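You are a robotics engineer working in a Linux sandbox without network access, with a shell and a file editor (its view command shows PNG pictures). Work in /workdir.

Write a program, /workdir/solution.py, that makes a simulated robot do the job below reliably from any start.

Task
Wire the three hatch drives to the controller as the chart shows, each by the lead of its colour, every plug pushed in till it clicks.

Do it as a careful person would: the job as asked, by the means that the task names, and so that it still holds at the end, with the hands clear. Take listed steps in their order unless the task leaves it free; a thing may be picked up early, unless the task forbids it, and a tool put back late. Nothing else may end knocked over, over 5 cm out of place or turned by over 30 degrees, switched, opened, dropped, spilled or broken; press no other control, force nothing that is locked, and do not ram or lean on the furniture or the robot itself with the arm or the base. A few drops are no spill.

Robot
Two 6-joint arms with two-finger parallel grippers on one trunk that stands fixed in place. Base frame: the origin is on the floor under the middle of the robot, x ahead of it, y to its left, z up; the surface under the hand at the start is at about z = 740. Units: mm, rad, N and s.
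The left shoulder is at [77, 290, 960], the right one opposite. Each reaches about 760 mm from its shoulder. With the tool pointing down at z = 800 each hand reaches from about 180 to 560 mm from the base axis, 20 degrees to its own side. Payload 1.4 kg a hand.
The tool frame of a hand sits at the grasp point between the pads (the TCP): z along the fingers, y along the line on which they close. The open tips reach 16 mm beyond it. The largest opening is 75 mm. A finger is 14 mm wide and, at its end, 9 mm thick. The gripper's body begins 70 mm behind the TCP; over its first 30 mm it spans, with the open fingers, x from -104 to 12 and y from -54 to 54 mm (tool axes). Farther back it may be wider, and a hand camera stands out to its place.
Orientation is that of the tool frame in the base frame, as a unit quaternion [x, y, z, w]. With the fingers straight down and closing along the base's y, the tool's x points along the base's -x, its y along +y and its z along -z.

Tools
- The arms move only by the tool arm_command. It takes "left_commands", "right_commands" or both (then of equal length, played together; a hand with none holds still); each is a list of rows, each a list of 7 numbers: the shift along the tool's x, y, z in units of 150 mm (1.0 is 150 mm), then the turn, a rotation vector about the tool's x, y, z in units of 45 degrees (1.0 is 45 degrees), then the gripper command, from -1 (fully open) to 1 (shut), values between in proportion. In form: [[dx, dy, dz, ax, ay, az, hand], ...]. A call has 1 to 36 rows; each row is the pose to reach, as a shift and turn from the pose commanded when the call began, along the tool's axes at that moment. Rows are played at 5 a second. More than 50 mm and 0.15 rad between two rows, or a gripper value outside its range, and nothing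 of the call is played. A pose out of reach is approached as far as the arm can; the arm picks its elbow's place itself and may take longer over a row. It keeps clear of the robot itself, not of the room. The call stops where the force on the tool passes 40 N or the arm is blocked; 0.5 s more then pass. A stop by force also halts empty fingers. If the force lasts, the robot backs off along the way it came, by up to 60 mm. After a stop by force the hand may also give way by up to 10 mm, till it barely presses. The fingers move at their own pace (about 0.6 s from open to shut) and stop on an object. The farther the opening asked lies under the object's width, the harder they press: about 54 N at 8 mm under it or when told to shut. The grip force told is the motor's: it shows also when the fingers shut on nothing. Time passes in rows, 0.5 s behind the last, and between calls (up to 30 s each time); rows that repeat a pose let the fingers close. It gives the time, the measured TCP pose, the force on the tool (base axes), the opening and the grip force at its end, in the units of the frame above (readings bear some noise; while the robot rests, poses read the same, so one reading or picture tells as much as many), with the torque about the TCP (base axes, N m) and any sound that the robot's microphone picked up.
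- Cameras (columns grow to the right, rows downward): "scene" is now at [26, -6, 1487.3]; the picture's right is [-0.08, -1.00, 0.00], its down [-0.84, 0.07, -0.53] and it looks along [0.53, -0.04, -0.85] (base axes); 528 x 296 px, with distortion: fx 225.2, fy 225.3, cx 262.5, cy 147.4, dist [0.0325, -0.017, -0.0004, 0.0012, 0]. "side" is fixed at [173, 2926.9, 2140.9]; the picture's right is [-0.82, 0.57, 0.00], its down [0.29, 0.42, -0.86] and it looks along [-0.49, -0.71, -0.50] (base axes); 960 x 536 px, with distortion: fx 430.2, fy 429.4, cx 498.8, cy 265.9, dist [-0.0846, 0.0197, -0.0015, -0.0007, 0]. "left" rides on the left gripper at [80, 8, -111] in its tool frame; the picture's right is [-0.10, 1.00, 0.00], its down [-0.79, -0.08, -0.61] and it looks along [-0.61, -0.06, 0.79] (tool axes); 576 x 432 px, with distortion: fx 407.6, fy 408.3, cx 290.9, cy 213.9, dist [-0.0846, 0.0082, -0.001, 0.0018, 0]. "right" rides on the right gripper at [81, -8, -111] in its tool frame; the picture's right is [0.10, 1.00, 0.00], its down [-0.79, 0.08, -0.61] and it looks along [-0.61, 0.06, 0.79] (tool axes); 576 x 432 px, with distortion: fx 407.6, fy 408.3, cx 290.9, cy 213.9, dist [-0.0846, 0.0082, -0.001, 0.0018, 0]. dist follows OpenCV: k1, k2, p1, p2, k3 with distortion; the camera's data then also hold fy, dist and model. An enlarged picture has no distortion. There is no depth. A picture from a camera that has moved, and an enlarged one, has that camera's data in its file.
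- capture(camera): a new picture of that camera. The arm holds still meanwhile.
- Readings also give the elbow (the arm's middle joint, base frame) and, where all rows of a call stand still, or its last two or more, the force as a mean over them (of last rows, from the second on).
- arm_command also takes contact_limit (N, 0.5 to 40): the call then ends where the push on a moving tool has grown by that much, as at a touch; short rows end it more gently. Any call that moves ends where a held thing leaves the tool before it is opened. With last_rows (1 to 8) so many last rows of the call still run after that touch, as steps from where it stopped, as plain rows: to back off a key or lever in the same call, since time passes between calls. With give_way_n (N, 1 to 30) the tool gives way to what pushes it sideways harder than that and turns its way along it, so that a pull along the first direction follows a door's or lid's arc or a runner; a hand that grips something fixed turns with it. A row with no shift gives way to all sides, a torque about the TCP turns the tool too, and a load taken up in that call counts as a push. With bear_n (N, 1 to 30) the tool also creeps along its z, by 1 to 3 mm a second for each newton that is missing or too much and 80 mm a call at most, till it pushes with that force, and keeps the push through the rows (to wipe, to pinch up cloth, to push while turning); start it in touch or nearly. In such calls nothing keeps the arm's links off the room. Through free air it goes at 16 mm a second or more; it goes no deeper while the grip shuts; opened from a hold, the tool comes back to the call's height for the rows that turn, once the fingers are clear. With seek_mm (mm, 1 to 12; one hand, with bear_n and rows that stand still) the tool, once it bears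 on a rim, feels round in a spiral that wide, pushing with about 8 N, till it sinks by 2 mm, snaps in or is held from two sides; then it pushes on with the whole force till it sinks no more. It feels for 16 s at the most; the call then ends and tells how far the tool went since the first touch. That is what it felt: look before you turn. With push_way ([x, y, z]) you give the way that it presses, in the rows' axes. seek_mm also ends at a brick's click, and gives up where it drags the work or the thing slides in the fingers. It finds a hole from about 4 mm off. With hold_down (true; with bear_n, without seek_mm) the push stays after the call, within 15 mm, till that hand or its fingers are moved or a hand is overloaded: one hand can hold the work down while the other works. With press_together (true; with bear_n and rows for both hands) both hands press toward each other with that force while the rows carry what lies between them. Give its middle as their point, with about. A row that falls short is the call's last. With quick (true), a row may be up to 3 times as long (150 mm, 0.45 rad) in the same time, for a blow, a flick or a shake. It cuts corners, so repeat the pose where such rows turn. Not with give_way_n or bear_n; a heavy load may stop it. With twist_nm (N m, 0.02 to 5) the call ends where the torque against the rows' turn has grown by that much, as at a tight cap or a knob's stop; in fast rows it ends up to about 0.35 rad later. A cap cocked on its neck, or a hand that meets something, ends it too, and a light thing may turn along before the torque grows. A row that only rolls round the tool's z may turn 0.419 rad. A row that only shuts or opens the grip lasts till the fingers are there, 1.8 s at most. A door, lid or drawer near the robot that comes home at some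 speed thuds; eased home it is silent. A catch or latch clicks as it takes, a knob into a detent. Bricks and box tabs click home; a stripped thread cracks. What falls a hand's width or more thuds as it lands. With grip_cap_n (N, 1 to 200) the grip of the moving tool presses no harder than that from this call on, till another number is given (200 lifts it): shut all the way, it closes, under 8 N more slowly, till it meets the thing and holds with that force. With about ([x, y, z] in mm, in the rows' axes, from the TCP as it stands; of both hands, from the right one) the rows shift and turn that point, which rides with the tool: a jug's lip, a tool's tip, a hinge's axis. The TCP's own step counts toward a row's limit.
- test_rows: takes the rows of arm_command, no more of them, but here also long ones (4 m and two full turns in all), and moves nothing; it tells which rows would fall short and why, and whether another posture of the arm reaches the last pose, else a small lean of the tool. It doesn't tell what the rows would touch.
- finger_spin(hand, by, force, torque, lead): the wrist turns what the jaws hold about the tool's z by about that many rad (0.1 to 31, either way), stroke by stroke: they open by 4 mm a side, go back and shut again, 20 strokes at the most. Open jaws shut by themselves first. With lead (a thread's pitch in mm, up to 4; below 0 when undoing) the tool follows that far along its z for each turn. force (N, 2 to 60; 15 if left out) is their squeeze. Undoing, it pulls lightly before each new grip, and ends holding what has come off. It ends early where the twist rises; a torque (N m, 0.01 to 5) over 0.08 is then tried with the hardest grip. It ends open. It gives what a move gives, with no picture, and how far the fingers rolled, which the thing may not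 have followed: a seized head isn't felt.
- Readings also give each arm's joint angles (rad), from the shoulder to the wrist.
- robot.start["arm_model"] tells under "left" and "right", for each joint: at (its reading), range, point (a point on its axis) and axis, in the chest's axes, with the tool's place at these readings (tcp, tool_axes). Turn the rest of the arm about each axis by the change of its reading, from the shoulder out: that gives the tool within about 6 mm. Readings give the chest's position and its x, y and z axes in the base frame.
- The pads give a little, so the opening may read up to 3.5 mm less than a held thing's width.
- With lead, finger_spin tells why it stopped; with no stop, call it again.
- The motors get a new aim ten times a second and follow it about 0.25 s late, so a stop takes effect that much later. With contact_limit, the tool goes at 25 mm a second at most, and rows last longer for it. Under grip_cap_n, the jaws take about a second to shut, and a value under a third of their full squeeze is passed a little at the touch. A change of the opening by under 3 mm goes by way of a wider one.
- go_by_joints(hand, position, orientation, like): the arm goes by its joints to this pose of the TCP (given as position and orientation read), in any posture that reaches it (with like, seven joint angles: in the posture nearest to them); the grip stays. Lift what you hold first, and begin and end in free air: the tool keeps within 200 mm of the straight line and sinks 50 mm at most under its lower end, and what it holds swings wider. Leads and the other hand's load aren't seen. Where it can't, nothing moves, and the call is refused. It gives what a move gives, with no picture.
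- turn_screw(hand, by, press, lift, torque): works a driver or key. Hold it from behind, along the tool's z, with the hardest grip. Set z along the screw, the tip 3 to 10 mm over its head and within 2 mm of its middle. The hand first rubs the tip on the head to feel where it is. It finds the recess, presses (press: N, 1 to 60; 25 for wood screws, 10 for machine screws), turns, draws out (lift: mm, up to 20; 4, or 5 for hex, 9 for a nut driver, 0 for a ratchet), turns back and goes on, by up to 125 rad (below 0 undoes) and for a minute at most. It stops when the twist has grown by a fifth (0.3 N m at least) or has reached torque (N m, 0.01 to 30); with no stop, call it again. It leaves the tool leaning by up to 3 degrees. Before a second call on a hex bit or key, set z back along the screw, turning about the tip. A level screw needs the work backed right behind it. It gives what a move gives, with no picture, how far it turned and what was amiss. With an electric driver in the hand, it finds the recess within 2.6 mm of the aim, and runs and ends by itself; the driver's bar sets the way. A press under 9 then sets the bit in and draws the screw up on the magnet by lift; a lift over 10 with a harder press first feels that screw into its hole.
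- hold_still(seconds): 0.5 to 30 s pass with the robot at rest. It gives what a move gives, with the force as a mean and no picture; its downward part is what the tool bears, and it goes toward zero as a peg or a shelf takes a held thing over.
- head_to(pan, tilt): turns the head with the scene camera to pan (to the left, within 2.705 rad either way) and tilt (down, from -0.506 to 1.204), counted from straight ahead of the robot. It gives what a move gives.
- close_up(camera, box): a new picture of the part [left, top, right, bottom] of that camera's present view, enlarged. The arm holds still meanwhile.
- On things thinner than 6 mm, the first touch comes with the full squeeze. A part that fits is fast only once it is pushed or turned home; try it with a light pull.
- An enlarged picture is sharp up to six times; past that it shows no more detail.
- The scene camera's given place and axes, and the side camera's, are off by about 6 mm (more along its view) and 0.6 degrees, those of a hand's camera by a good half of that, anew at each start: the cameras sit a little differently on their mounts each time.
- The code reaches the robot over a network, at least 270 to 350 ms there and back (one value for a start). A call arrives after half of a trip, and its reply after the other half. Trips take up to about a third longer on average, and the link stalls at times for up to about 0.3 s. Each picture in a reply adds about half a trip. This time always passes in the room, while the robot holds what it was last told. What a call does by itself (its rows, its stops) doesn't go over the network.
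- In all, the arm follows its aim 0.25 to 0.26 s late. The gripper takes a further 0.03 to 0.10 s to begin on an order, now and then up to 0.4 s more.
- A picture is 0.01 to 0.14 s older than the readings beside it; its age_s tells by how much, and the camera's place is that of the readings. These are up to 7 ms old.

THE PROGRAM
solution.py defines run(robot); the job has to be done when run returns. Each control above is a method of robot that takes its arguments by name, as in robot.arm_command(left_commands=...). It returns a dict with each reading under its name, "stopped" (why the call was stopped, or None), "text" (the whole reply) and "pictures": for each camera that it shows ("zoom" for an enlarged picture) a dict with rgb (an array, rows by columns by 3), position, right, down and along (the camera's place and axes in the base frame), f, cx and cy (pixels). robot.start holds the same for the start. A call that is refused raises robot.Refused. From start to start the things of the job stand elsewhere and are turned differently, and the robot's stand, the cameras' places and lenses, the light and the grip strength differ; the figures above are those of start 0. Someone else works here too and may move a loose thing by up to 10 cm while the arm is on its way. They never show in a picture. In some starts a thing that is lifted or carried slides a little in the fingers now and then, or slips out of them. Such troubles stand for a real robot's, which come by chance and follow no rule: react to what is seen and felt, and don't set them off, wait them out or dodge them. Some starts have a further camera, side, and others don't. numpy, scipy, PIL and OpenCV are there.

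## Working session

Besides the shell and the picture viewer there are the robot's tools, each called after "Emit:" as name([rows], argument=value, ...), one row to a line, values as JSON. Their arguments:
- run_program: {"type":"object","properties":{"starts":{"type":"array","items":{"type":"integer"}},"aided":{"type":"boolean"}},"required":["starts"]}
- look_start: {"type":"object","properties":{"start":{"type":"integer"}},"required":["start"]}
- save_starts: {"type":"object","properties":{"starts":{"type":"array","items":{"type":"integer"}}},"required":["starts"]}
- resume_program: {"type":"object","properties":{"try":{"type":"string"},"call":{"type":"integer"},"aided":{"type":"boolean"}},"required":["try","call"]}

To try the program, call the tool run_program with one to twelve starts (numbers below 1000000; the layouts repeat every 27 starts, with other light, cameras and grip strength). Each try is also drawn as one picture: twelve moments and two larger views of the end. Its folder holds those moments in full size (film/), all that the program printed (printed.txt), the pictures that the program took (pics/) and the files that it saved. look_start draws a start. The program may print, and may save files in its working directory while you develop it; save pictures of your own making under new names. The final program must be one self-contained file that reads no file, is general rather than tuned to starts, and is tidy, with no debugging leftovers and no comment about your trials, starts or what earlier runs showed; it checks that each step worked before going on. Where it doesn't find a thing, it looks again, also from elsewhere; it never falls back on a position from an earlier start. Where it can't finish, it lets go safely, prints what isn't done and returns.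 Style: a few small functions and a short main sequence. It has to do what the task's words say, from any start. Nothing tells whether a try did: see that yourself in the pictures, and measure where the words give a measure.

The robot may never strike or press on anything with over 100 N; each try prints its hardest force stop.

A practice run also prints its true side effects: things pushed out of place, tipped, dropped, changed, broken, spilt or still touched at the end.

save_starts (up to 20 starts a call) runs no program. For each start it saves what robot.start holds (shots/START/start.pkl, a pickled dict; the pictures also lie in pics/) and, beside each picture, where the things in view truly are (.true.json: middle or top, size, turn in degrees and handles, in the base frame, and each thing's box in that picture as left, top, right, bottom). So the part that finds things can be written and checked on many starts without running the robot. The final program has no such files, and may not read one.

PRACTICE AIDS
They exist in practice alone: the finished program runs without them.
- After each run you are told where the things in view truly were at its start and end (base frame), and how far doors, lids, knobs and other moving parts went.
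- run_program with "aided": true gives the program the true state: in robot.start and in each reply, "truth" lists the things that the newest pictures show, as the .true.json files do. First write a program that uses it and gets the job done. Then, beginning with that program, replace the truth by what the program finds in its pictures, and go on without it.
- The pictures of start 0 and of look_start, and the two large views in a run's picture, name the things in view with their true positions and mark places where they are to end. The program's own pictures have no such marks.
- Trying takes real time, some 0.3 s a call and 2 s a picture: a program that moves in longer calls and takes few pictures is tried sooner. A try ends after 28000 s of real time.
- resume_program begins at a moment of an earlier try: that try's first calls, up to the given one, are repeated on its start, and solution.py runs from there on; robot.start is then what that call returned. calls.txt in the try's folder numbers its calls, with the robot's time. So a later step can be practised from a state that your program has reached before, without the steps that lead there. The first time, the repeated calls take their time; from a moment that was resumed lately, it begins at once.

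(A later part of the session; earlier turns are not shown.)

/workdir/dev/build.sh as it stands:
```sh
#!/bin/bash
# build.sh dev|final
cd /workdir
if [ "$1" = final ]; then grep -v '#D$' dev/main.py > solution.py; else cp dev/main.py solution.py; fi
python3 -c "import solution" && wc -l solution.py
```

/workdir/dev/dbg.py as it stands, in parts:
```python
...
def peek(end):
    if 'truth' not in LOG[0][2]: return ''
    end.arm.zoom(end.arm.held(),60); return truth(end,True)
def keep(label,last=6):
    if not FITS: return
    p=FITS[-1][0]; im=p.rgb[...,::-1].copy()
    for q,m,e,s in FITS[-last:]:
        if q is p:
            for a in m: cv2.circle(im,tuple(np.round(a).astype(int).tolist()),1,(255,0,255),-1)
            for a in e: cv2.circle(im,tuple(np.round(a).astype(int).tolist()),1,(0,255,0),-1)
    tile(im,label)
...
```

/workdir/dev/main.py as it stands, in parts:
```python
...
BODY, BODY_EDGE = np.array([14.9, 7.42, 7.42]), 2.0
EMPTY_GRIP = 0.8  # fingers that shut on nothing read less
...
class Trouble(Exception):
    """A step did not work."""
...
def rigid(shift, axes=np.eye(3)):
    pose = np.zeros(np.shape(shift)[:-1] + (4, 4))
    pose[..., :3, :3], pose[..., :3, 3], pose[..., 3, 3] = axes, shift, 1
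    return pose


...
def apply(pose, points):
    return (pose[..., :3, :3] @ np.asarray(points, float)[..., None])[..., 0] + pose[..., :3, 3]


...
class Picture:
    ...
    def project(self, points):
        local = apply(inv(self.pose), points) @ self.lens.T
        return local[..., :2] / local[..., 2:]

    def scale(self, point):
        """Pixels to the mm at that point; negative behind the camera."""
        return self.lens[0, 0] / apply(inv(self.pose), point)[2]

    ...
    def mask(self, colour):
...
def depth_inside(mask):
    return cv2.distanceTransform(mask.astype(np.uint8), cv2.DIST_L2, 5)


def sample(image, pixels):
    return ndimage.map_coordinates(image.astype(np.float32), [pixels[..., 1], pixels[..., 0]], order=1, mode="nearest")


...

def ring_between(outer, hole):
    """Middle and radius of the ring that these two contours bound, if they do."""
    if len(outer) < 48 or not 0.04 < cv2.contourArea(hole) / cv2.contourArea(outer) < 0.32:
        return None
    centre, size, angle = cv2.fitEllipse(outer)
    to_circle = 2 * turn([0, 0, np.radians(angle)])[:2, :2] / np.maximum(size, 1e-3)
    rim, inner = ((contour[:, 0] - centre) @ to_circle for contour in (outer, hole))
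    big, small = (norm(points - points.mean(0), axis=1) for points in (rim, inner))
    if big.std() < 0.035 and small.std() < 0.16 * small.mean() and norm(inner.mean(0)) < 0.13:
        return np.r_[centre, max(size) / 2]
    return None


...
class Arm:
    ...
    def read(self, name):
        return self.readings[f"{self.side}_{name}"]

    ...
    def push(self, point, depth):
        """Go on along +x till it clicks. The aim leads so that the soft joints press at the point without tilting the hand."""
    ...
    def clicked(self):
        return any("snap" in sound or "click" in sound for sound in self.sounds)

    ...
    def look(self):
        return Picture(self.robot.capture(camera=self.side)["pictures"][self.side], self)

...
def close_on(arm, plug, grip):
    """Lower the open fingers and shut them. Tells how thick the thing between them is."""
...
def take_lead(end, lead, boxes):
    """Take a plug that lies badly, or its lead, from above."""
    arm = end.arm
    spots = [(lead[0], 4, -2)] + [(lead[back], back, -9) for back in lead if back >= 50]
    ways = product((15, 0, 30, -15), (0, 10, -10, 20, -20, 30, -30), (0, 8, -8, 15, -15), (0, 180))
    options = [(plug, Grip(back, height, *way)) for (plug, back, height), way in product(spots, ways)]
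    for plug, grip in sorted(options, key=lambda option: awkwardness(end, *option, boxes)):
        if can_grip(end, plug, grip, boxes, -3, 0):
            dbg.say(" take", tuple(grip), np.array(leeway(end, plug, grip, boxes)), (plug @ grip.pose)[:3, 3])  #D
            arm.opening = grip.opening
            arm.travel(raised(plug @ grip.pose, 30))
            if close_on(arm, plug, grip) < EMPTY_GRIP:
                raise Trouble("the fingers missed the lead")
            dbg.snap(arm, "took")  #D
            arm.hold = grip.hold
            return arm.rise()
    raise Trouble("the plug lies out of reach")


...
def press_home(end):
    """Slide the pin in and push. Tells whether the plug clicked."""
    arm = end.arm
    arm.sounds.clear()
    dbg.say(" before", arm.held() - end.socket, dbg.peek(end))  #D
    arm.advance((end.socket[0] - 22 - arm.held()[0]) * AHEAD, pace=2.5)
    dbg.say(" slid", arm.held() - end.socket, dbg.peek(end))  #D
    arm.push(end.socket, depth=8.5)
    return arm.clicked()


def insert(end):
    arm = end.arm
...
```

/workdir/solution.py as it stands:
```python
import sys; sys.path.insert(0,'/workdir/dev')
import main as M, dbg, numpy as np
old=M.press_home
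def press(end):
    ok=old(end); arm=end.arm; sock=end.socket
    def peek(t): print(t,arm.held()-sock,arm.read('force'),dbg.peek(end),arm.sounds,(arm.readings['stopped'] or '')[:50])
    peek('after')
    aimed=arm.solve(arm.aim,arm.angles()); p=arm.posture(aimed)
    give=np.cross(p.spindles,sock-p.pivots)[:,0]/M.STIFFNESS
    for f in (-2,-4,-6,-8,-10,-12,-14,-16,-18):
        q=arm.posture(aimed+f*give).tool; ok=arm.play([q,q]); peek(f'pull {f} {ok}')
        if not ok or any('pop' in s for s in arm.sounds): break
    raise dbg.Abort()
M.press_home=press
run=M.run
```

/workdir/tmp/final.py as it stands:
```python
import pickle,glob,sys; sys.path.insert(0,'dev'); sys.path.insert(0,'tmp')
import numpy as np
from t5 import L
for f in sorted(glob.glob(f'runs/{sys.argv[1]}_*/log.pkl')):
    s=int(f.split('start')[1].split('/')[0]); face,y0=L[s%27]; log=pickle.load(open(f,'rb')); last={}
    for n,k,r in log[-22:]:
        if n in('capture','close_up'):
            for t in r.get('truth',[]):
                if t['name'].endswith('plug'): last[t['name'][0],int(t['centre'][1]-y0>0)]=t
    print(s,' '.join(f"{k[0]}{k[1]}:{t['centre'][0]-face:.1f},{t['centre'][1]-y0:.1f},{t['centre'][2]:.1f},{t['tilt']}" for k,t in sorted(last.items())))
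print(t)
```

```bash
cd /workdir; python3 - <<'E'
p='dev/main.py'; s=open(p).read()
def rep(a,b,n=1):
    global s
    assert s.count(a)==n,(a,s.count(a)); s=s.replace(a,b)
rep('''def ring_between(''','''def centre_on(picture, colour, plug, back):
    """Shift a pose sideways till it lies on what is seen of that colour, that far behind the plug's middle."""
    depth, line = depth_inside(picture.mask(colour)), np.array([[x - back, 0, 0 if back < BODY[0] else -4] for x in (-4, 0, 4)])
    shifts = np.arange(-16, 16.1, 0.5)
    depths = np.array([sample(depth, picture.project(apply(plug, line + [0, shift, 0]))).mean() for shift in shifts])
    if depths.max() < 0.8 * picture.scale(plug[:3, 3]):
        raise Trouble("the lead was not where it had been seen")
    dbg.say("  centre", shifts[depths.argmax()], depths.max() / picture.scale(plug[:3, 3])); dbg.fit(picture, picture.project(apply(plug, line)), picture.project(apply(plug, line + [0, shifts[depths.argmax()], 0])), 0); dbg.keep("centre")  #D
    return plug @ rigid([0, shifts[depths.argmax()], 0])


def ring_between(''')
rep('''            if close_on(arm, plug, grip) < EMPTY_GRIP:''','''            if close_on(arm, centre_on(arm.look(), end.colour, plug, grip.back), grip) < EMPTY_GRIP:''')
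rep('''    arm.push(end.socket, depth=8.5)
''','''    arm.push(end.socket, depth=8.5)
    dbg.say(" first", dbg.peek(end))  #D
    arm.push(end.socket, depth=1.5)
    dbg.say(" second", dbg.peek(end))  #D
''')
rep('''"""Slide the pin in and push. Tells whether the plug clicked."""''','''"""Slide the pin in and push, twice, since the click comes a little before the stop. Tells whether it clicked."""''')
open(p,'w').write(s)
E
bash dev/build.sh dev
```

```text
1008 solution.py
```

Emit:
run_program(starts=[28,33,34,35,37,38,39,41,46,47,51,53], aided=true)

```text
start 28: the program ran to its end; ended at 710 s after 303 calls; force stops 0; side effects: none; picture: runs/029_start28/film.png
truly, at the start (base frame, mm): red lead middle [463.0, -164.0, 744.0]; red plug middle [522.0, 133.0, 747.0], turned 144.0 degrees; red plug middle [427.0, -464.0, 747.0], turned 132.0 degrees; yellow lead middle [374.0, -51.0, 743.0]; yellow plug middle [413.0, 251.0, 747.0], turned -53.0 degrees; yellow plug middle [341.0, -353.0, 747.0], turned 122.0 degrees; blue lead middle [473.0, -144.0, 743.0]; blue plug middle [456.0, 159.0, 747.0], turned -17.0 degrees; blue plug middle [490.0, -445.0, 747.0], turned -109.0 degrees
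truly, at the end (base frame, mm): red lead middle [476.0, -43.0, 774.0]; red plug middle [534.0, 229.0, 782.0], turned -87.0 degrees; red plug middle [534.0, -314.0, 782.0], turned -94.0 degrees; yellow lead middle [436.0, -147.0, 763.0]; yellow plug middle [532.0, 85.0, 782.0], turned -17.0 degrees; yellow plug middle [534.0, -380.0, 782.0], turned 173.0 degrees; blue lead middle [458.0, -150.0, 759.0]; blue plug middle [534.0, -60.0, 782.0], turned 79.0 degrees; blue plug middle [534.0, -250.0, 782.0], turned -110.0 degrees
red plug for drive 1: the fingers did not get down to the table
red plug for drive 1: the lead was not where it had been seen
red plug for drive 1: the lead was not where it had been seen
All six plugs clicked home.

start 33: the program ran to its end; ended at 641 s after 290 calls; force stops 0; side effects: none; picture: runs/029_start33/film.png
truly, at the start (base frame, mm): red lead middle [317.0, 53.0, 743.0]; red plug middle [259.0, 345.0, 748.0], turned -63.0 degrees; red plug middle [330.0, -249.0, 747.0], turned 102.0 degrees; yellow lead middle [296.0, 156.0, 743.0]; yellow plug middle [285.0, -147.0, 747.0], turned -133.0 degrees; blue lead middle [370.0, 23.0, 743.0]; blue plug middle [348.0, 326.0, 747.0], turned -58.0 degrees; blue plug middle [386.0, -280.0, 747.0], turned -120.0 degrees; wiring chart middle [718.0, -224.0, 873.0], turned -102.0 degrees
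truly, at the end (base frame, mm): red lead middle [377.0, 108.0, 770.0]; red plug middle [433.0, 380.0, 782.0], turned -87.0 degrees; red plug middle [434.0, -164.0, 782.0], turned 119.0 degrees; yellow lead middle [334.0, 6.0, 763.0]; yellow plug middle [434.0, -230.0, 782.0], turned -162.0 degrees; blue lead middle [355.0, 17.0, 760.0]; blue plug middle [433.0, 90.0, 783.0], turned 168.0 degrees; blue plug middle [432.0, -100.0, 782.0], turned 121.0 degrees
blue plug for controller A: the fingers did not get down to the table
yellow plug for drive 2: the plug needs a new grip
All six plugs clicked home.

start 34: the program ran to its end; ended at 571 s after 253 calls; force stops 0; side effects: none; picture: runs/029_start34/film.png
truly, at the start (base frame, mm): red lead middle [406.0, -29.0, 743.0]; red plug middle [375.0, 269.0, 747.0], turned -87.0 degrees; red plug middle [426.0, -330.0, 747.0], turned -122.0 degrees; yellow lead middle [331.0, -166.0, 743.0]; yellow plug middle [317.0, 137.0, 747.0], turned -93.0 degrees; yellow plug middle [352.0, -469.0, 747.0], turned -78.0 degrees; blue lead middle [374.0, -153.0, 743.0]; blue plug middle [356.0, 147.0, 747.0], turned -82.0 degrees; blue plug middle [416.0, -450.0, 747.0], turned -90.0 degrees
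truly, at the end (base frame, mm): red lead middle [480.0, -43.0, 774.0]; red plug middle [534.0, 229.0, 782.0], turned -88.0 degrees; red plug middle [534.0, -314.0, 782.0], turned -111.0 degrees; yellow lead middle [462.0, -140.0, 763.0]; yellow plug middle [534.0, 85.0, 782.0], turned 81.0 degrees; yellow plug middle [534.0, -380.0, 782.0], turned -110.0 degrees; blue lead middle [378.0, -154.0, 756.0]; blue plug middle [534.0, -60.0, 782.0], turned 95.0 degrees; blue plug middle [534.0, -250.0, 782.0], turned -135.0 degrees
All six plugs clicked home.

start 35: the program ran to its end; ended at 628 s after 270 calls; force stops 0; side effects: none; picture: runs/029_start35/film.png
truly, at the start (base frame, mm): red lead middle [404.0, 166.0, 744.0]; red plug middle [375.0, 461.0, 747.0], turned -78.0 degrees; red plug middle [409.0, -134.0, 747.0], turned -177.0 degrees; yellow lead middle [383.0, 34.0, 744.0]; yellow plug middle [391.0, 333.0, 747.0], turned -169.0 degrees; yellow plug middle [386.0, -261.0, 747.0], turned -76.0 degrees; blue lead middle [501.0, 145.0, 743.0]; blue plug middle [494.0, 449.0, 747.0], turned -61.0 degrees; blue plug middle [501.0, -159.0, 747.0], turned -123.0 degrees
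truly, at the end (base frame, mm): red lead middle [476.0, 157.0, 774.0]; red plug middle [533.0, 429.0, 782.0], turned -87.0 degrees; red plug middle [534.0, -113.0, 782.0], turned 98.0 degrees; yellow lead middle [444.0, 53.0, 754.0]; yellow plug middle [534.0, 285.0, 782.0], turned -64.0 degrees; blue lead middle [456.0, 124.0, 756.0]; blue plug middle [534.0, -50.0, 782.0], turned 93.0 degrees
All six plugs clicked home.

start 37: the program ran to its end; ended at 526 s after 247 calls; force stops 0; side effects: none; picture: runs/029_start37/film.png
truly, at the start (base frame, mm): red lead middle [428.0, -5.0, 743.0]; red plug middle [415.0, 299.0, 747.0], turned 158.0 degrees; red plug middle [436.0, -308.0, 747.0], turned -166.0 degrees; yellow lead middle [382.0, 153.0, 744.0]; yellow plug middle [424.0, 452.0, 747.0], turned -145.0 degrees; yellow plug middle [354.0, -147.0, 747.0], turned 118.0 degrees; blue lead middle [377.0, 24.0, 743.0]; blue plug middle [371.0, 328.0, 747.0], turned 64.0 degrees; blue plug middle [379.0, -278.0, 747.0], turned 78.0 degrees
truly, at the end (base frame, mm): red lead middle [473.0, 107.0, 769.0]; red plug middle [533.0, 379.0, 782.0], turned -86.0 degrees; red plug middle [533.0, -164.0, 782.0], turned -100.0 degrees; yellow lead middle [456.0, 8.0, 764.0]; yellow plug middle [534.0, 235.0, 782.0], turned -43.0 degrees; blue lead middle [430.0, 39.0, 760.0]; blue plug middle [534.0, 90.0, 782.0], turned 122.0 degrees; blue plug middle [534.0, -100.0, 782.0], turned 90.0 degrees
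All six plugs clicked home.

start 38: the program ran to its end; ended at 840 s after 324 calls; force stops 0; side effects: none; picture: runs/029_start38/film.png
truly, at the start (base frame, mm): red lead middle [386.0, 37.0, 743.0]; red plug middle [371.0, 340.0, 747.0], turned -20.0 degrees; red plug middle [387.0, -263.0, 747.0], turned -151.0 degrees; yellow lead middle [246.0, -164.0, 743.0]; yellow plug middle [272.0, 138.0, 747.0], turned -51.0 degrees; yellow plug middle [226.0, -467.0, 747.0], turned 124.0 degrees; blue lead middle [414.0, -81.0, 744.0]; blue plug middle [410.0, 217.0, 747.0], turned -89.0 degrees; blue plug middle [377.0, -364.0, 747.0], turned -55.0 degrees; wiring chart middle [695.0, -375.0, 873.0], turned -97.0 degrees
truly, at the end (base frame, mm): red lead middle [378.0, 7.0, 770.0]; red plug middle [433.0, 279.0, 782.0], turned -89.0 degrees; red plug middle [434.0, -264.0, 782.0], turned 168.0 degrees; yellow lead middle [336.0, -99.0, 760.0]; yellow plug middle [433.0, 135.0, 782.0], turned 136.0 degrees; yellow plug middle [434.0, -330.0, 782.0], turned -122.0 degrees; blue lead middle [326.0, -77.0, 754.0]; blue plug middle [433.0, -10.0, 783.0], turned 139.0 degrees; blue plug middle [433.0, -200.0, 782.0], turned 139.0 degrees; wiring chart middle [695.0, -375.0, 873.0], turned -97.0 degrees
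yellow plug for controller C: the fingers missed the lead
yellow plug for controller C: the fingers missed the lead
yellow plug for controller C: the fingers missed the lead
All six plugs clicked home.

start 39: the program ran to its end; ended at 856 s after 369 calls; force stops 0; side effects: none; picture: runs/029_start39/film.png
truly, at the start (base frame, mm): red lead middle [454.0, 10.0, 744.0]; red plug middle [512.0, 292.0, 747.0], turned -118.0 degrees; red plug middle [388.0, -276.0, 748.0], turned -105.0 degrees; yellow lead middle [360.0, -207.0, 743.0]; yellow plug middle [365.0, 96.0, 747.0], turned -142.0 degrees; yellow plug middle [390.0, -505.0, 747.0], turned -72.0 degrees; blue lead middle [421.0, -167.0, 743.0]; blue plug middle [476.0, 128.0, 747.0], turned 21.0 degrees; blue plug middle [356.0, -461.0, 748.0], turned -104.0 degrees
truly, at the end (base frame, mm): red lead middle [474.0, -43.0, 775.0]; red plug middle [534.0, 229.0, 782.0], turned -85.0 degrees; red plug middle [533.0, -314.0, 782.0], turned -94.0 degrees; yellow lead middle [457.0, -139.0, 765.0]; yellow plug middle [534.0, 85.0, 782.0], turned 97.0 degrees; yellow plug middle [534.0, -380.0, 782.0], turned 11.0 degrees; blue lead middle [426.0, -147.0, 754.0]; blue plug middle [534.0, -60.0, 782.0], turned 130.0 degrees; blue plug middle [534.0, -250.0, 782.0], turned 90.0 degrees
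blue plug for controller A: the plug needs a new grip
red plug for drive 1: not found
red plug for drive 1: not found
All six plugs clicked home.

start 41: the program ran to its end; ended at 1047 s after 434 calls; force stops 0; side effects: none; picture: runs/029_start41/film.png
truly, at the start (base frame, mm): red lead middle [349.0, -32.0, 744.0]; red plug middle [419.0, 256.0, 747.0], turned 26.0 degrees; red plug middle [306.0, -325.0, 747.0], turned -119.0 degrees; yellow lead middle [360.0, 60.0, 743.0]; yellow plug middle [363.0, 357.0, 747.0], turned 24.0 degrees; yellow plug middle [362.0, -242.0, 747.0], turned 102.0 degrees; blue lead middle [465.0, 110.0, 743.0]; blue plug middle [448.0, 413.0, 747.0], turned -59.0 degrees; blue plug middle [477.0, -194.0, 747.0], turned -121.0 degrees
truly, at the end (base frame, mm): red lead middle [440.0, 106.0, 764.0]; red plug middle [483.0, 379.0, 782.0], turned -81.0 degrees; red plug middle [484.0, -164.0, 782.0], turned -112.0 degrees; yellow lead middle [412.0, 19.0, 756.0]; yellow plug middle [484.0, 235.0, 782.0], turned -62.0 degrees; blue lead middle [414.0, -10.0, 758.0]; blue plug middle [484.0, -100.0, 782.0], turned -89.0 degrees
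blue plug for controller A: the plug needs a new grip
All six plugs clicked home.

start 46: the program ran to its end; ended at 607 s after 265 calls; force stops 0; side effects: none; picture: runs/029_start46/film.png
truly, at the start (base frame, mm): red lead middle [344.0, 28.0, 744.0]; red plug middle [356.0, 320.0, 747.0], turned -165.0 degrees; red plug middle [366.0, -265.0, 747.0], turned -114.0 degrees; yellow lead middle [245.0, 161.0, 743.0]; yellow plug middle [236.0, 465.0, 747.0], turned -44.0 degrees; yellow plug middle [260.0, -142.0, 747.0], turned 131.0 degrees; blue lead middle [335.0, 144.0, 743.0]; blue plug middle [289.0, 441.0, 747.0], turned -71.0 degrees; blue plug middle [381.0, -153.0, 747.0], turned -71.0 degrees; wiring chart middle [724.0, -213.0, 873.0], turned -98.0 degrees
truly, at the end (base frame, mm): red lead middle [374.0, 157.0, 767.0]; red plug middle [433.0, 429.0, 782.0], turned -81.0 degrees; red plug middle [434.0, -114.0, 782.0], turned 101.0 degrees; yellow lead middle [357.0, 43.0, 757.0]; yellow plug middle [433.0, 285.0, 782.0], turned 149.0 degrees; yellow plug middle [434.0, -180.0, 782.0], turned 149.0 degrees; blue lead middle [383.0, 130.0, 757.0]; blue plug middle [433.0, 141.0, 783.0], turned 134.0 degrees; blue plug middle [434.0, -50.0, 782.0], turned 90.0 degrees
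All six plugs clicked home.

start 47: the program ran to its end; ended at 513 s after 235 calls; force stops 0; side effects: none; picture: runs/029_start47/film.png
truly, at the start (base frame, mm): red lead middle [366.0, -160.0, 744.0]; red plug middle [392.0, 129.0, 747.0], turned -11.0 degrees; red plug middle [440.0, -447.0, 747.0], turned 180.0 degrees; yellow lead middle [396.0, -162.0, 743.0]; yellow plug middle [437.0, 137.0, 747.0], turned -131.0 degrees; yellow plug middle [359.0, -462.0, 747.0], turned -87.0 degrees; blue lead middle [476.0, -59.0, 743.0]; blue plug middle [468.0, 244.0, 747.0], turned -60.0 degrees; blue plug middle [479.0, -363.0, 747.0], turned -122.0 degrees
truly, at the end (base frame, mm): red lead middle [479.0, -44.0, 783.0]; red plug middle [533.0, 229.0, 782.0], turned -112.0 degrees; red plug middle [534.0, -314.0, 782.0], turned -90.0 degrees; yellow lead middle [438.0, -147.0, 754.0]; yellow plug middle [534.0, 85.0, 782.0], turned 133.0 degrees; blue lead middle [462.0, -74.0, 772.0]; blue plug middle [533.0, -60.0, 782.0], turned 106.0 degrees; blue plug middle [534.0, -250.0, 782.0], turned -30.0 degrees
All six plugs clicked home.

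start 51: the program ran to its end; ended at 698 s after 317 calls; force stops 0; side effects: none; picture: runs/029_start51/film.png
truly, at the start (base frame, mm): red lead middle [348.0, -26.0, 743.0]; red plug middle [412.0, 272.0, 747.0], turned 96.0 degrees; red plug middle [278.0, -321.0, 747.0], turned 111.0 degrees; yellow lead middle [281.0, 73.0, 743.0]; yellow plug middle [336.0, 372.0, 747.0], turned -56.0 degrees; yellow plug middle [232.0, -227.0, 747.0], turned 119.0 degrees; blue lead middle [347.0, -11.0, 744.0]; blue plug middle [359.0, 292.0, 747.0], turned -123.0 degrees; blue plug middle [333.0, -313.0, 747.0], turned -1.0 degrees; wiring chart middle [697.0, -275.0, 873.0], turned -88.0 degrees
truly, at the end (base frame, mm): red lead middle [378.0, 58.0, 774.0]; red plug middle [433.0, 329.0, 782.0], turned -89.0 degrees; red plug middle [434.0, -214.0, 782.0], turned 102.0 degrees; yellow lead middle [360.0, -47.0, 765.0]; yellow plug middle [433.0, 185.0, 782.0], turned -145.0 degrees; yellow plug middle [434.0, -280.0, 782.0], turned -48.0 degrees; blue lead middle [363.0, -42.0, 756.0]; blue plug middle [434.0, 41.0, 782.0], turned -72.0 degrees; blue plug middle [433.0, -150.0, 782.0], turned 22.0 degrees; wiring chart middle [697.0, -275.0, 873.0], turned -88.0 degrees
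blue plug for drive 3: the plug needs a new grip
All six plugs clicked home.

start 53: the program ran to its end; ended at 636 s after 287 calls; force stops 0; side effects: none; picture: runs/029_start53/film.png
truly, at the start (base frame, mm): red lead middle [310.0, 4.0, 743.0]; red plug middle [287.0, 307.0, 747.0], turned 177.0 degrees; red plug middle [328.0, -299.0, 747.0], turned -149.0 degrees; yellow lead middle [236.0, -36.0, 743.0]; blue lead middle [391.0, -57.0, 743.0]; blue plug middle [356.0, 245.0, 747.0], turned -55.0 degrees; blue plug middle [421.0, -359.0, 747.0], turned -117.0 degrees; wiring chart middle [715.0, -293.0, 873.0], turned -93.0 degrees
truly, at the end (base frame, mm): red lead middle [379.0, 108.0, 773.0]; red plug middle [433.0, 380.0, 782.0], turned -87.0 degrees; red plug middle [434.0, -163.0, 782.0], turned 104.0 degrees; yellow lead middle [362.0, 10.0, 762.0]; yellow plug middle [434.0, 235.0, 782.0], turned -19.0 degrees; yellow plug middle [433.0, -230.0, 781.0], turned 167.0 degrees; blue lead middle [279.0, 0.0, 756.0]; blue plug middle [434.0, 90.0, 782.0], turned 60.0 degrees; blue plug middle [433.0, -100.0, 782.0], turned 82.0 degrees
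All six plugs clicked home.
```

```bash
cd /workdir; python3 tmp/final.py 029 | head -12; for f in runs/029_*/trace.txt; do echo -n "$(echo $f | cut -d/ -f2) "; grep -E " first| second" $f | sed 's/.*T\[ *//' | awk '{printf "%s%s", $1, (NR%2?">":" ")}'; echo; done; grep -v -E '  mv|roll' runs/029_start28/trace.txt | grep -A24 "yellow drive 2 try" | cut -c1-200; grep -v -E '  mv|roll' runs/029_start33/trace.txt | grep -A26 "blue controller A try plug_in" | tail -22 | cut -c1-200
```

```text
28 b0:-16.0,-100.0,782.0,90 b1:-16.0,90.0,782.0,90 r0:-16.0,-164.0,782.0,90 r1:-16.0,379.0,782.0,90 y0:-16.0,-230.0,782.0,90 y1:-18.0,235.0,782.0,91
33 b0:-18.0,-100.0,782.0,91 b1:-17.0,90.0,783.0,87 r0:-16.0,-164.0,782.0,90 r1:-17.0,380.0,782.0,90 y0:-16.0,-230.0,782.0,90 y1:-17.0,235.0,781.0,91
34 b0:-16.0,-100.0,782.0,90 b1:-16.0,90.0,782.0,90 r0:-16.0,-164.0,782.0,90 r1:-16.0,379.0,782.0,90 y0:-16.0,-230.0,782.0,90 y1:-16.0,235.0,782.0,90
35 b0:-16.0,-100.0,782.0,90 b1:-17.0,90.0,783.0,88 r0:-16.0,-163.0,782.0,90 r1:-17.0,379.0,782.0,90 y0:-16.0,-230.0,782.0,90 y1:-16.0,235.0,782.0,90
37 b0:-16.0,-100.0,782.0,90 b1:-16.0,90.0,782.0,90 r0:-17.0,-164.0,782.0,90 r1:-17.0,379.0,782.0,90 y0:-16.0,-230.0,782.0,90 y1:-16.0,235.0,782.0,90
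38 b0:-17.0,-100.0,782.0,89 b1:-17.0,90.0,783.0,88 r0:-16.0,-164.0,782.0,90 r1:-17.0,379.0,782.0,90 y0:-16.0,-230.0,782.0,90 y1:-17.0,235.0,782.0,90
39 b0:-16.0,-100.0,782.0,91 b1:-16.0,90.0,782.0,89 r0:-17.0,-164.0,782.0,90 r1:-16.0,379.0,782.0,90 y0:-16.0,-230.0,782.0,89 y1:-16.0,235.0,782.0,90
41 b0:-16.0,-100.0,782.0,90 b1:-16.0,90.0,782.0,90 r0:-16.0,-164.0,782.0,90 r1:-17.0,379.0,782.0,90 y0:-16.0,-229.0,782.0,90 y1:-16.0,235.0,782.0,90
46 b0:-16.0,-100.0,782.0,89 b1:-17.0,91.0,783.0,89 r0:-16.0,-164.0,782.0,90 r1:-17.0,379.0,782.0,90 y0:-16.0,-230.0,782.0,90 y1:-17.0,235.0,782.0,89
47 b0:-16.0,-100.0,782.0,90 b1:-17.0,90.0,782.0,89 r0:-16.0,-164.0,782.0,90 r1:-17.0,379.0,782.0,89 y0:-16.0,-230.0,782.0,90 y1:-16.0,235.0,782.0,89
51 b0:-17.0,-100.0,782.0,90 b1:-16.0,91.0,782.0,90 r0:-16.0,-164.0,782.0,90 r1:-17.0,379.0,782.0,90 y0:-16.0,-230.0,782.0,89 y1:-17.0,235.0,782.0,89
53 b0:-17.0,-100.0,782.0,90 b1:-16.0,90.0,782.0,90 r0:-16.0,-163.0,782.0,90 r1:-17.0,380.0,782.0,90 y0:-17.0,-230.0,781.0,91 y1:-16.0,235.0,782.0,90
029_start28 534>534 534>534 534>534 532>534 532>532 534>534 
029_start33 433>433 432>432 434>434 434>434 425>429 433>433 434>434 
029_start34 530>534 534>534 534>534 533>534 534>534 534>534 
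029_start35 534>534 533>533 534>534 534>534 534>534 533>533 
029_start37 534>534 534>534 534>534 534>534 534>534 534>534 
029_start38 433>433 434>434 434>434 434>434 433>433 433>433 
029_start39 534>534 534>534 534>534 534>534 534>534 534>534 
029_start41 484>484 484>484 484>484 484>484 484>484 484>484 
029_start46 433>433 434>434 434>434 434>434 433>433 433>433 
029_start47 533>533 534>534 534>534 534>534 534>534 533>533 
029_start51 434>434 433>433 434>434 434>434 434>434 431>433 
029_start53 434>434 433>434 434>434 430>430 433>433 432>434 434>434 
202 yellow drive 2 try plug_in t 234.8
204  found [402.2 148.9 747. ] 88.1 T[399 150 747] 90
206  found [401.8 151.5 747.2] 87.7 T[399 150 747] 90
209  hover (40, -16, 0, 0) [404.6 155.1 748.4] 88.2 tilt [1. 0.] 0.90 T[399 150 747] 90
211  down [-0.5  1.1 -0.2]
212  width 13.8
215  hold tip [-7.5  0.1 -6. ] pitch 40.6 0.36 tilt -0.9
216  ring [555.1  87.5 781.1] 1.00 rel [-59.6 -19.   58.2] T[487  67 839] 89
219  hold tip [-7.2  0.4 -6.2] pitch 40.8 0.26 tilt -0.1
220  ring [555.2  87.1 781.1] 0.29 rel [-45.7  -0.6  -4.8] T[501  85 777] 90
222  before [-30.2   0.7   0.7] T[517  86 783] 91
224  slid [-22.9   0.3  -0.3] T[524  86 782] 90
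225    ! heard: snap | stopped in row 8 (left hand): the arm was blocked (hand on something outside); the commanded pose is now the measured one
225  pressed [-14.8   0.6  -0. ] ['heard: snap'] [-0.3, -1.3, -2.6]
226  first T[532  86 782] 90
227    ! stopped in row 8 (left hand): the arm was blocked (hand on something outside); the commanded pose is now the measured one
227  pressed [-14.8   0.6   0.1] ['heard: snap'] [-0.2, -1.0, -1.9]
228  second T[532  86 782] 90
230 red drive 1 try plug_in t 522.4
232  found [538.2  70.2 747.2] -84.0 T[536  68 747] 90
232  take (120, -9, 15, 0, 15, 0) [ 9.  97.5] [521.5 187.5 754.6]
235 TROUBLE the lead was not where it had been seen
237 red drive 1 try plug_in t 544.5
239  found [536.1  71.  747.3] 95.2 T[536  68 747] 90
239  take (50, -9, 15, -20, -8, 180) [ 0.6 52.2] [538.8  19.8 755.1]
```

```bash
cd /workdir; show(){ grep -v -E '  mv|roll' runs/029_start$1/trace.txt | grep -B9 -A3 "first T\[ *$2" | grep -v ring | cut -c1-170; echo; }; show 33 432; show 33 425; show 34 530; show 53 430; show 51 431; show 53 432; show 28 532
```

```text
100  width 13.2
103  hold tip [-5.3 -0.3  0.4] pitch 41.5 0.53 tilt -1.8
107  hold tip [-5.5 -0.3  0.4] pitch 41.3 0.53 tilt 0.4
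110  before [-29.7   0.8   0.4] T[419 -99 783] 90
112  slid [-23.7  -0.5  -0.1] T[ 425 -101  782] 90
113    ! heard: snap
113  pressed [-11.3  -2.8   2.5] ['heard: snap'] [-20.2, -2.4, -0.7]
115  first T[ 432 -100  782] 90
116  pressed [-11.4  -2.8   2.6] ['heard: snap'] [-17.6, -0.5, 0.1]
118  second T[ 432 -100  782] 90
122  found [ 322.1 -264.5  747.3] -81.9 T[ 324 -264  747] 90

218  hold tip [-10.9  -2.6  -5.3] pitch 39.3 0.37 tilt 0.9
221  hold tip [-10.6  -2.5  -5.4] pitch 39.4 0.36 tilt -0.1
224  before [-31.6  -1.   -0.6] T[417 233 782] 88
226  slid [-24.2   0.3  -2.3] T[424 234 780] 88
227  pressed [-18.8   1.3   0.3] [] [-24.4, 1.7, 2.8]
228    ! stopped in row 3 (left hand): the arm was blocked; the commanded pose is now the measured one
228  pressed [-28.8   2.1  -1.1] [] [-2.1, 1.9, 1.7]
229  first T[425 235 783] 87
230    ! stopped in row 8 (left hand): the arm was blocked; the commanded pose is now the measured one
230  pressed [-19.8   1.2   1.7] [] [0.7, -0.2, -3.9]
231  second T[429 235 784] 87

 53  width 13.7
 56  hold tip [-15.9  -0.5  -4.6] pitch 39.4 0.33 tilt 0.6
 59  hold tip [-16.7  -0.6  -4.2] pitch 39.0 0.33 tilt 0.1
 62  before [-32.    0.5  -0.9] T[ 513 -250  782] 90
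 64  slid [-22.    0.5  -1.3] T[ 523 -250  781] 90
 65    ! stopped in row 8 (right hand): the arm was blocked; the commanded pose is now the measured one
 65  pressed [-15.7   0.7   0.4] [] [0.2, -0.3, -3.3]
 66  first T[ 530 -250  782] 89
 67    ! heard: snap | stopped in row 8 (right hand): the arm was blocked; the commanded pose is now the measured one
 67  pressed [-11.7   1.1  -0.1] ['heard: snap'] [-0.2, -0.1, -2.7]
 68  second T[ 534 -250  782] 90

164  width 13.7
167  hold tip [-11.9  -0.6  -4.7] pitch 39.4 0.36 tilt 0.4
170  hold tip [-12.6  -0.4  -4.6] pitch 39.0 0.33 tilt 0.3
173  before [-30.4   0.7   0.1] T[ 415 -230  784] 89
175  slid [-21.6   0.4   0.2] T[ 424 -230  784] 89
176    ! stopped in row 8 (right hand): the arm was blocked; the commanded pose is now the measured one
176  pressed [-15.7  -0.3  -0.4] [] [1.1, 1.0, -3.6]
177  first T[ 430 -231  783] 88
178    ! stopped in row 8 (right hand): the arm was blocked; the commanded pose is now the measured one
178  pressed [-15.6  -0.3  -0.2] [] [1.2, 1.2, -3.3]
179  second T[ 430 -231  783] 87

283  width 13.9
286  hold tip [-11.2  -0.   -4.5] pitch 39.4 0.37 tilt 0.9
290  hold tip [-12.1   0.3  -4.2] pitch 38.8 0.32 tilt 0.8
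294  before [-30.7  -0.7   0.2] T[418 331 783] 89
296  slid [-23.3  -0.6  -0.1] T[425 330 782] 89
297    ! stopped in row 8 (left hand): the arm was blocked; the commanded pose is now the measured one
297  pressed [-17.6  -2.1   0.2] [] [-0.3, 0.1, -2.2]
298  first T[431 330 783] 89
299    ! heard: snap | stopped in row 8 (left hand): the arm was blocked; the commanded pose is now the measured one
299  pressed [-15.2  -2.1   0.1] ['heard: snap'] [-0.3, 0.2, -2.7]
300  second T[433 330 782] 89

226  width 13.5
229  hold tip [-10.7   0.2  -4.9] pitch 40.1 0.36 tilt 0.0
232  hold tip [-10.1   0.1  -4.9] pitch 40.4 0.36 tilt -0.3
235  before [-28.8   0.1   1.2] T[419 236 784] 91
237  slid [-23.4  -0.   -0.4] T[424 236 782] 90
238    ! stopped in row 8 (left hand): the arm was blocked; the commanded pose is now the measured one
238  pressed [-16.   -0.1  -0.1] [] [0.8, -1.7, -2.7]
239  first T[432 236 782] 90
240    ! heard: snap | stopped in row 8 (left hand): the arm was blocked; the commanded pose is now the measured one
240  pressed [-14.   -0.3   0.1] ['heard: snap'] [1.0, -1.4, -3.3]
241  second T[434 236 782] 90

184  width 13.6
187  hold tip [-12.7  -0.5  -4.3] pitch 38.5 0.34 tilt 2.5
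190  hold tip [-14.2  -0.4  -4. ] pitch 38.0 0.36 tilt 0.2
193  before [-31.2  -0.1  -0.1] T[ 515 -380  783] 90
195  slid [-22.1  -0.2  -0.7] T[ 524 -381  783] 90
196    ! stopped in row 8 (right hand): the arm was blocked; the commanded pose is now the measured one
196  pressed [-14.2   0.   -0.5] [] [0.2, 0.9, -2.3]
197  first T[ 532 -380  782] 89
198    ! heard: snap | stopped in row 8 (right hand): the arm was blocked; the commanded pose is now the measured one
198  pressed [-12.3   0.2  -0.4] ['heard: snap'] [-0.8, 0.8, -3.1]
199  second T[ 534 -380  782] 90
--
212  width 13.8
215  hold tip [-7.5  0.1 -6. ] pitch 40.6 0.36 tilt -0.9
219  hold tip [-7.2  0.4 -6.2] pitch 40.8 0.26 tilt -0.1
222  before [-30.2   0.7   0.7] T[517  86 783] 91
224  slid [-22.9   0.3  -0.3] T[524  86 782] 90
225    ! heard: snap | stopped in row 8 (left hand): the arm was blocked (hand on something outside); the commanded pose is now the measured one
225  pressed [-14.8   0.6  -0. ] ['heard: snap'] [-0.3, -1.3, -2.6]
226  first T[532  86 782] 90
227    ! stopped in row 8 (left hand): the arm was blocked (hand on something outside); the commanded pose is now the measured one
227  pressed [-14.8   0.6   0.1] ['heard: snap'] [-0.2, -1.0, -1.9]
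228  second T[532  86 782] 90
```

```bash
cd /workdir; for s in 28 39 41; do echo "== $s"; grep -v -E '  mv|roll|ring |before|slid|first|second|hold tip|hover|pressed|snap|blocked|check|sockets' runs/029_start$s/trace.txt | cut -c1-110 | sed 's/^ *//' | awk '/ try /{printf "\n"} {printf "%s | ",$0}' | sed 's/[0-9]* \+\(found\|take\|down\|width\|put down\|centre\|TROUBLE\)/\1/g; s/  */ /g' | cut -c1-330; echo; done
```

```text
== 28
37 chart [('red', 'B'), ('yellow', 'C'), ('blue', 'A')] | found [ 489.2 -447.3 747. ] -87.0 T[ 490 -445 747] 90 | take (4, -2, 15, 0, 0, 0) [12.7 40.6] [ 489. -445. 762.] | centre 4.0 7.6 | down [0.5 0.4 1.5] | width 13.9 | put down [ 459.3 -432.3 747.5] -55.0 | 
53 red drive 1 trytake_lead t 53.7 | found [523.1 134.5 747. ] 81.7 T[522 133 747] 90 | take (4, -2, 15, 10, -8, 0) [ 6.4 42.7] [520.1 132.6 761.8] | centre -2.0 7.8 | down [ 1.7 -0.6 20.3] | TROUBLE the fingers did not getdown to the table | 
62 blue drive 3 try plug_in t 173.5 | found [457.2 157.5 747.2] 92.7 T[456 156 747] 90 | down [-0.6 -0.8 -0.6] | width 13.5 | found [ 443.5 -443.2 747.2] -77.5 T[ 443 -442 747] 90 | take (80, -9, 30, 0, 0, 0) [65.8 4.1] [ 431.2 -361.5 755.1] | centre 3.5 2.3 | down [-0.9 1.4 2.7] | width 2.9 | put down [ 459.3 -428.2 747.5] -55.
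202 yellow drive 2 try plug_in t 234.8 | found [402.2 148.9 747. ] 88.1 T[399 150 747] 90 | found [401.8 151.5 747.2] 87.7 T[399 150 747] 90 | down [-0.5 1.1 -0.2] | width 13.8 | 
230 red drive 1 try plug_in t 522.4 | found [538.2 70.2 747.2] -84.0 T[536 68 747] 90 | take (120, -9, 15, 0, 15, 0) [ 9. 97.5] [521.5 187.5 754.6] | TROUBLE the lead was not where it had been seen | 
237 red drive 1 try plug_in t 544.5 | found [536.1 71. 747.3] 95.2 T[536 68 747] 90 | take (50, -9, 15, -20, -8, 180) [ 0.6 52.2] [538.8 19.8 755.1] | TROUBLE the lead was not where it had been seen | 
244 red drive 1 try plug_in t 571.1 | found [538. 73.3 747.3] 95.4 T[536 68 747] 90 | take (50, -9, 15, -20, -15, 180) [ 2.5 52.2] [538.7 22.4 754.6] | centre 2.0 1.6 | down [ 0.4 -0.3 6.6] | width 2.0 | put down [456.5 217.1 747.5] 55.0 | 
261 red drive 1 try plug_in t 615.6 | found [447.1 221.5 747.2] 65.4 T[445 218 748] 89 | down [-0.8 0. 0.2] | width 13.5 | 303 cpu 67.9 time 709.4 | 

== 39
37 chart [('red', 'B'), ('yellow', 'C'), ('blue', 'A')] | 
38 red drive 1 trytake_lead t 54.8 | found [512.6 292.3 747. ] 93.4 T[512 292 747] 90 | take (4, -2, 15, 0, 0, 0) [ 6.5 144.9] [512.7 289.9 762. ] | centre -1.5 7.4 | down [-0.9 -0.6 -0.5] | width 13.6 | put down [458.7 277.3 747.5] 55.0 | 
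53 blue drive 3 try plug_in t 148.8 | found [448.7 133.5 747. ] 93.7 T[449 133 747] 90 | take (50, -9, -15, 0, 0, 0) [48.4 4.3] [451.8 93.6 751.9] | centre -2.5 2.3 | down [-0.6 -0.7 5.1] | width 3.4 | put down [439. 138.5 747.5] 55.0 | 
68 blue drive 3 try plug_in t 188.6 | found [439.8 148.2 747.1] 65.3 T[438 147 747] 90 | down [0.3 0.1 2.8] | width 13.5 | found [ 369.2 -445.5 747.2] -103.2 T[ 370 -440 751] 86 | down [-1.9 1.5 -0.6] | width 13.5 | TROUBLE the plug needs a new grip | put down [ 453.9 -430.5 747.5] -55.0 | found [ 449. -429.5 747.4] -52.1 T[ 452
218 yellow drive 2 try plug_in t 253.5 | found [365.4 90.4 746.9] 84.9 T[363 90 747] 90 | take (4, -2, -15, 0, 0, 0) [89.3 37.7] [365.9 96.3 758.8] | centre -1.0 7.9 | down [-0.5 0.7 -1. ] | width 13.5 | put down [439.3 95.4 747.5] 55.0 | 
235 yellow drive 2 try plug_in t 556.0 | found [439.3 95.6 747. ] 55.2 T[437 95 747] 90 | down [0.1 0.5 2. ] | width 13.5 | 
262 red drive 1 try plug_in t 607.4 | TROUBLE notfound | 
293 red drive 1 try plug_in t 683.0 | TROUBLE notfound | 
324 red drive 1 try plug_in t 757.2 | found [439.9 218. 746.9] 75.2 T[438 216 747] 90 | down [0.8 1. 0.9] | width 14.0 | 369 cpu 57.4 time 856.0 | 

== 41
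37 chart [('red', 'B'), ('yellow', 'C'), ('blue', 'A')] | 
38 blue drive 3 trytake_lead t 54.5 | found [452.7 414.9 746.9] 93.0 T[448 413 747] 90 | take (4, -2, 15, 0, 0, 0) [ 6.5 137.3] [452.8 412.6 762. ] | centre -1.5 7.5 | down [-1.1 -1.3 0.8] | width 13.8 | put down [414.2 399.9 747.5] 55.0 | found [ 478. -176.4 747.1] -84.8 T[ 477 -176 747] 90 | take (4, -2, 30, 0, 15, 0) [6.4e+00
72 blue drive 3 try plug_in t 161.7 | found [406. 434.8 747.1] 83.4 T[399 433 747] 90 | down [-2.8 -0. 1.7] | width 13.5 | found [ 384.2 -213.7 747.3] -117.8 T[ 383 -213 747] 90 | take (4, -2, -15, 10, 0, 0) [70. 3.8] [ 383. -219.6 759.2] | centre 2.0 7.7 | down [-2.1 -1.7 7.9] | width 13.5 | put down [ 398. -198.7 747.5] -70.0 
261 yellow drive 2 try plug_in t 267.5 | found [372.1 316.7 746.9] 89.0 T[363 315 747] 90 | down [1.6 0.3 0.6] | width 13.5 | 
287 red drive 1 try plug_in t 711.9 | found [436.3 277. 746.9] 68.7 T[428 274 747] 90 | take (4, -2, 0, 0, 0, 0) [ 9.6 38.2] [437. 278.8 760.9] | centre -1.0 8.0 | down [ 0.1 -0.1 -0. ] | width 13.6 | put down [416.4 367.1 747.5] 55.0 | 
303 red drive 1 try plug_in t 747.8 | found [416.1 370.7 747. ] 60.4 T[408 371 747] 90 | down [ 0. 0.1 -0.6] | width 13.3 | found [ 411.6 -244.7 747.1] -126.1 T[ 409 -245 747] 90 | take (4, -2, -15, 10, 0, 0) [ 9.4 35.1] [ 409.6 -250.3 759. ] | centre 0.0 7.6 | down [-1.7 -1.5 0.1] | width 14.1 | put down [ 378. -229.7 747.5] -5
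```

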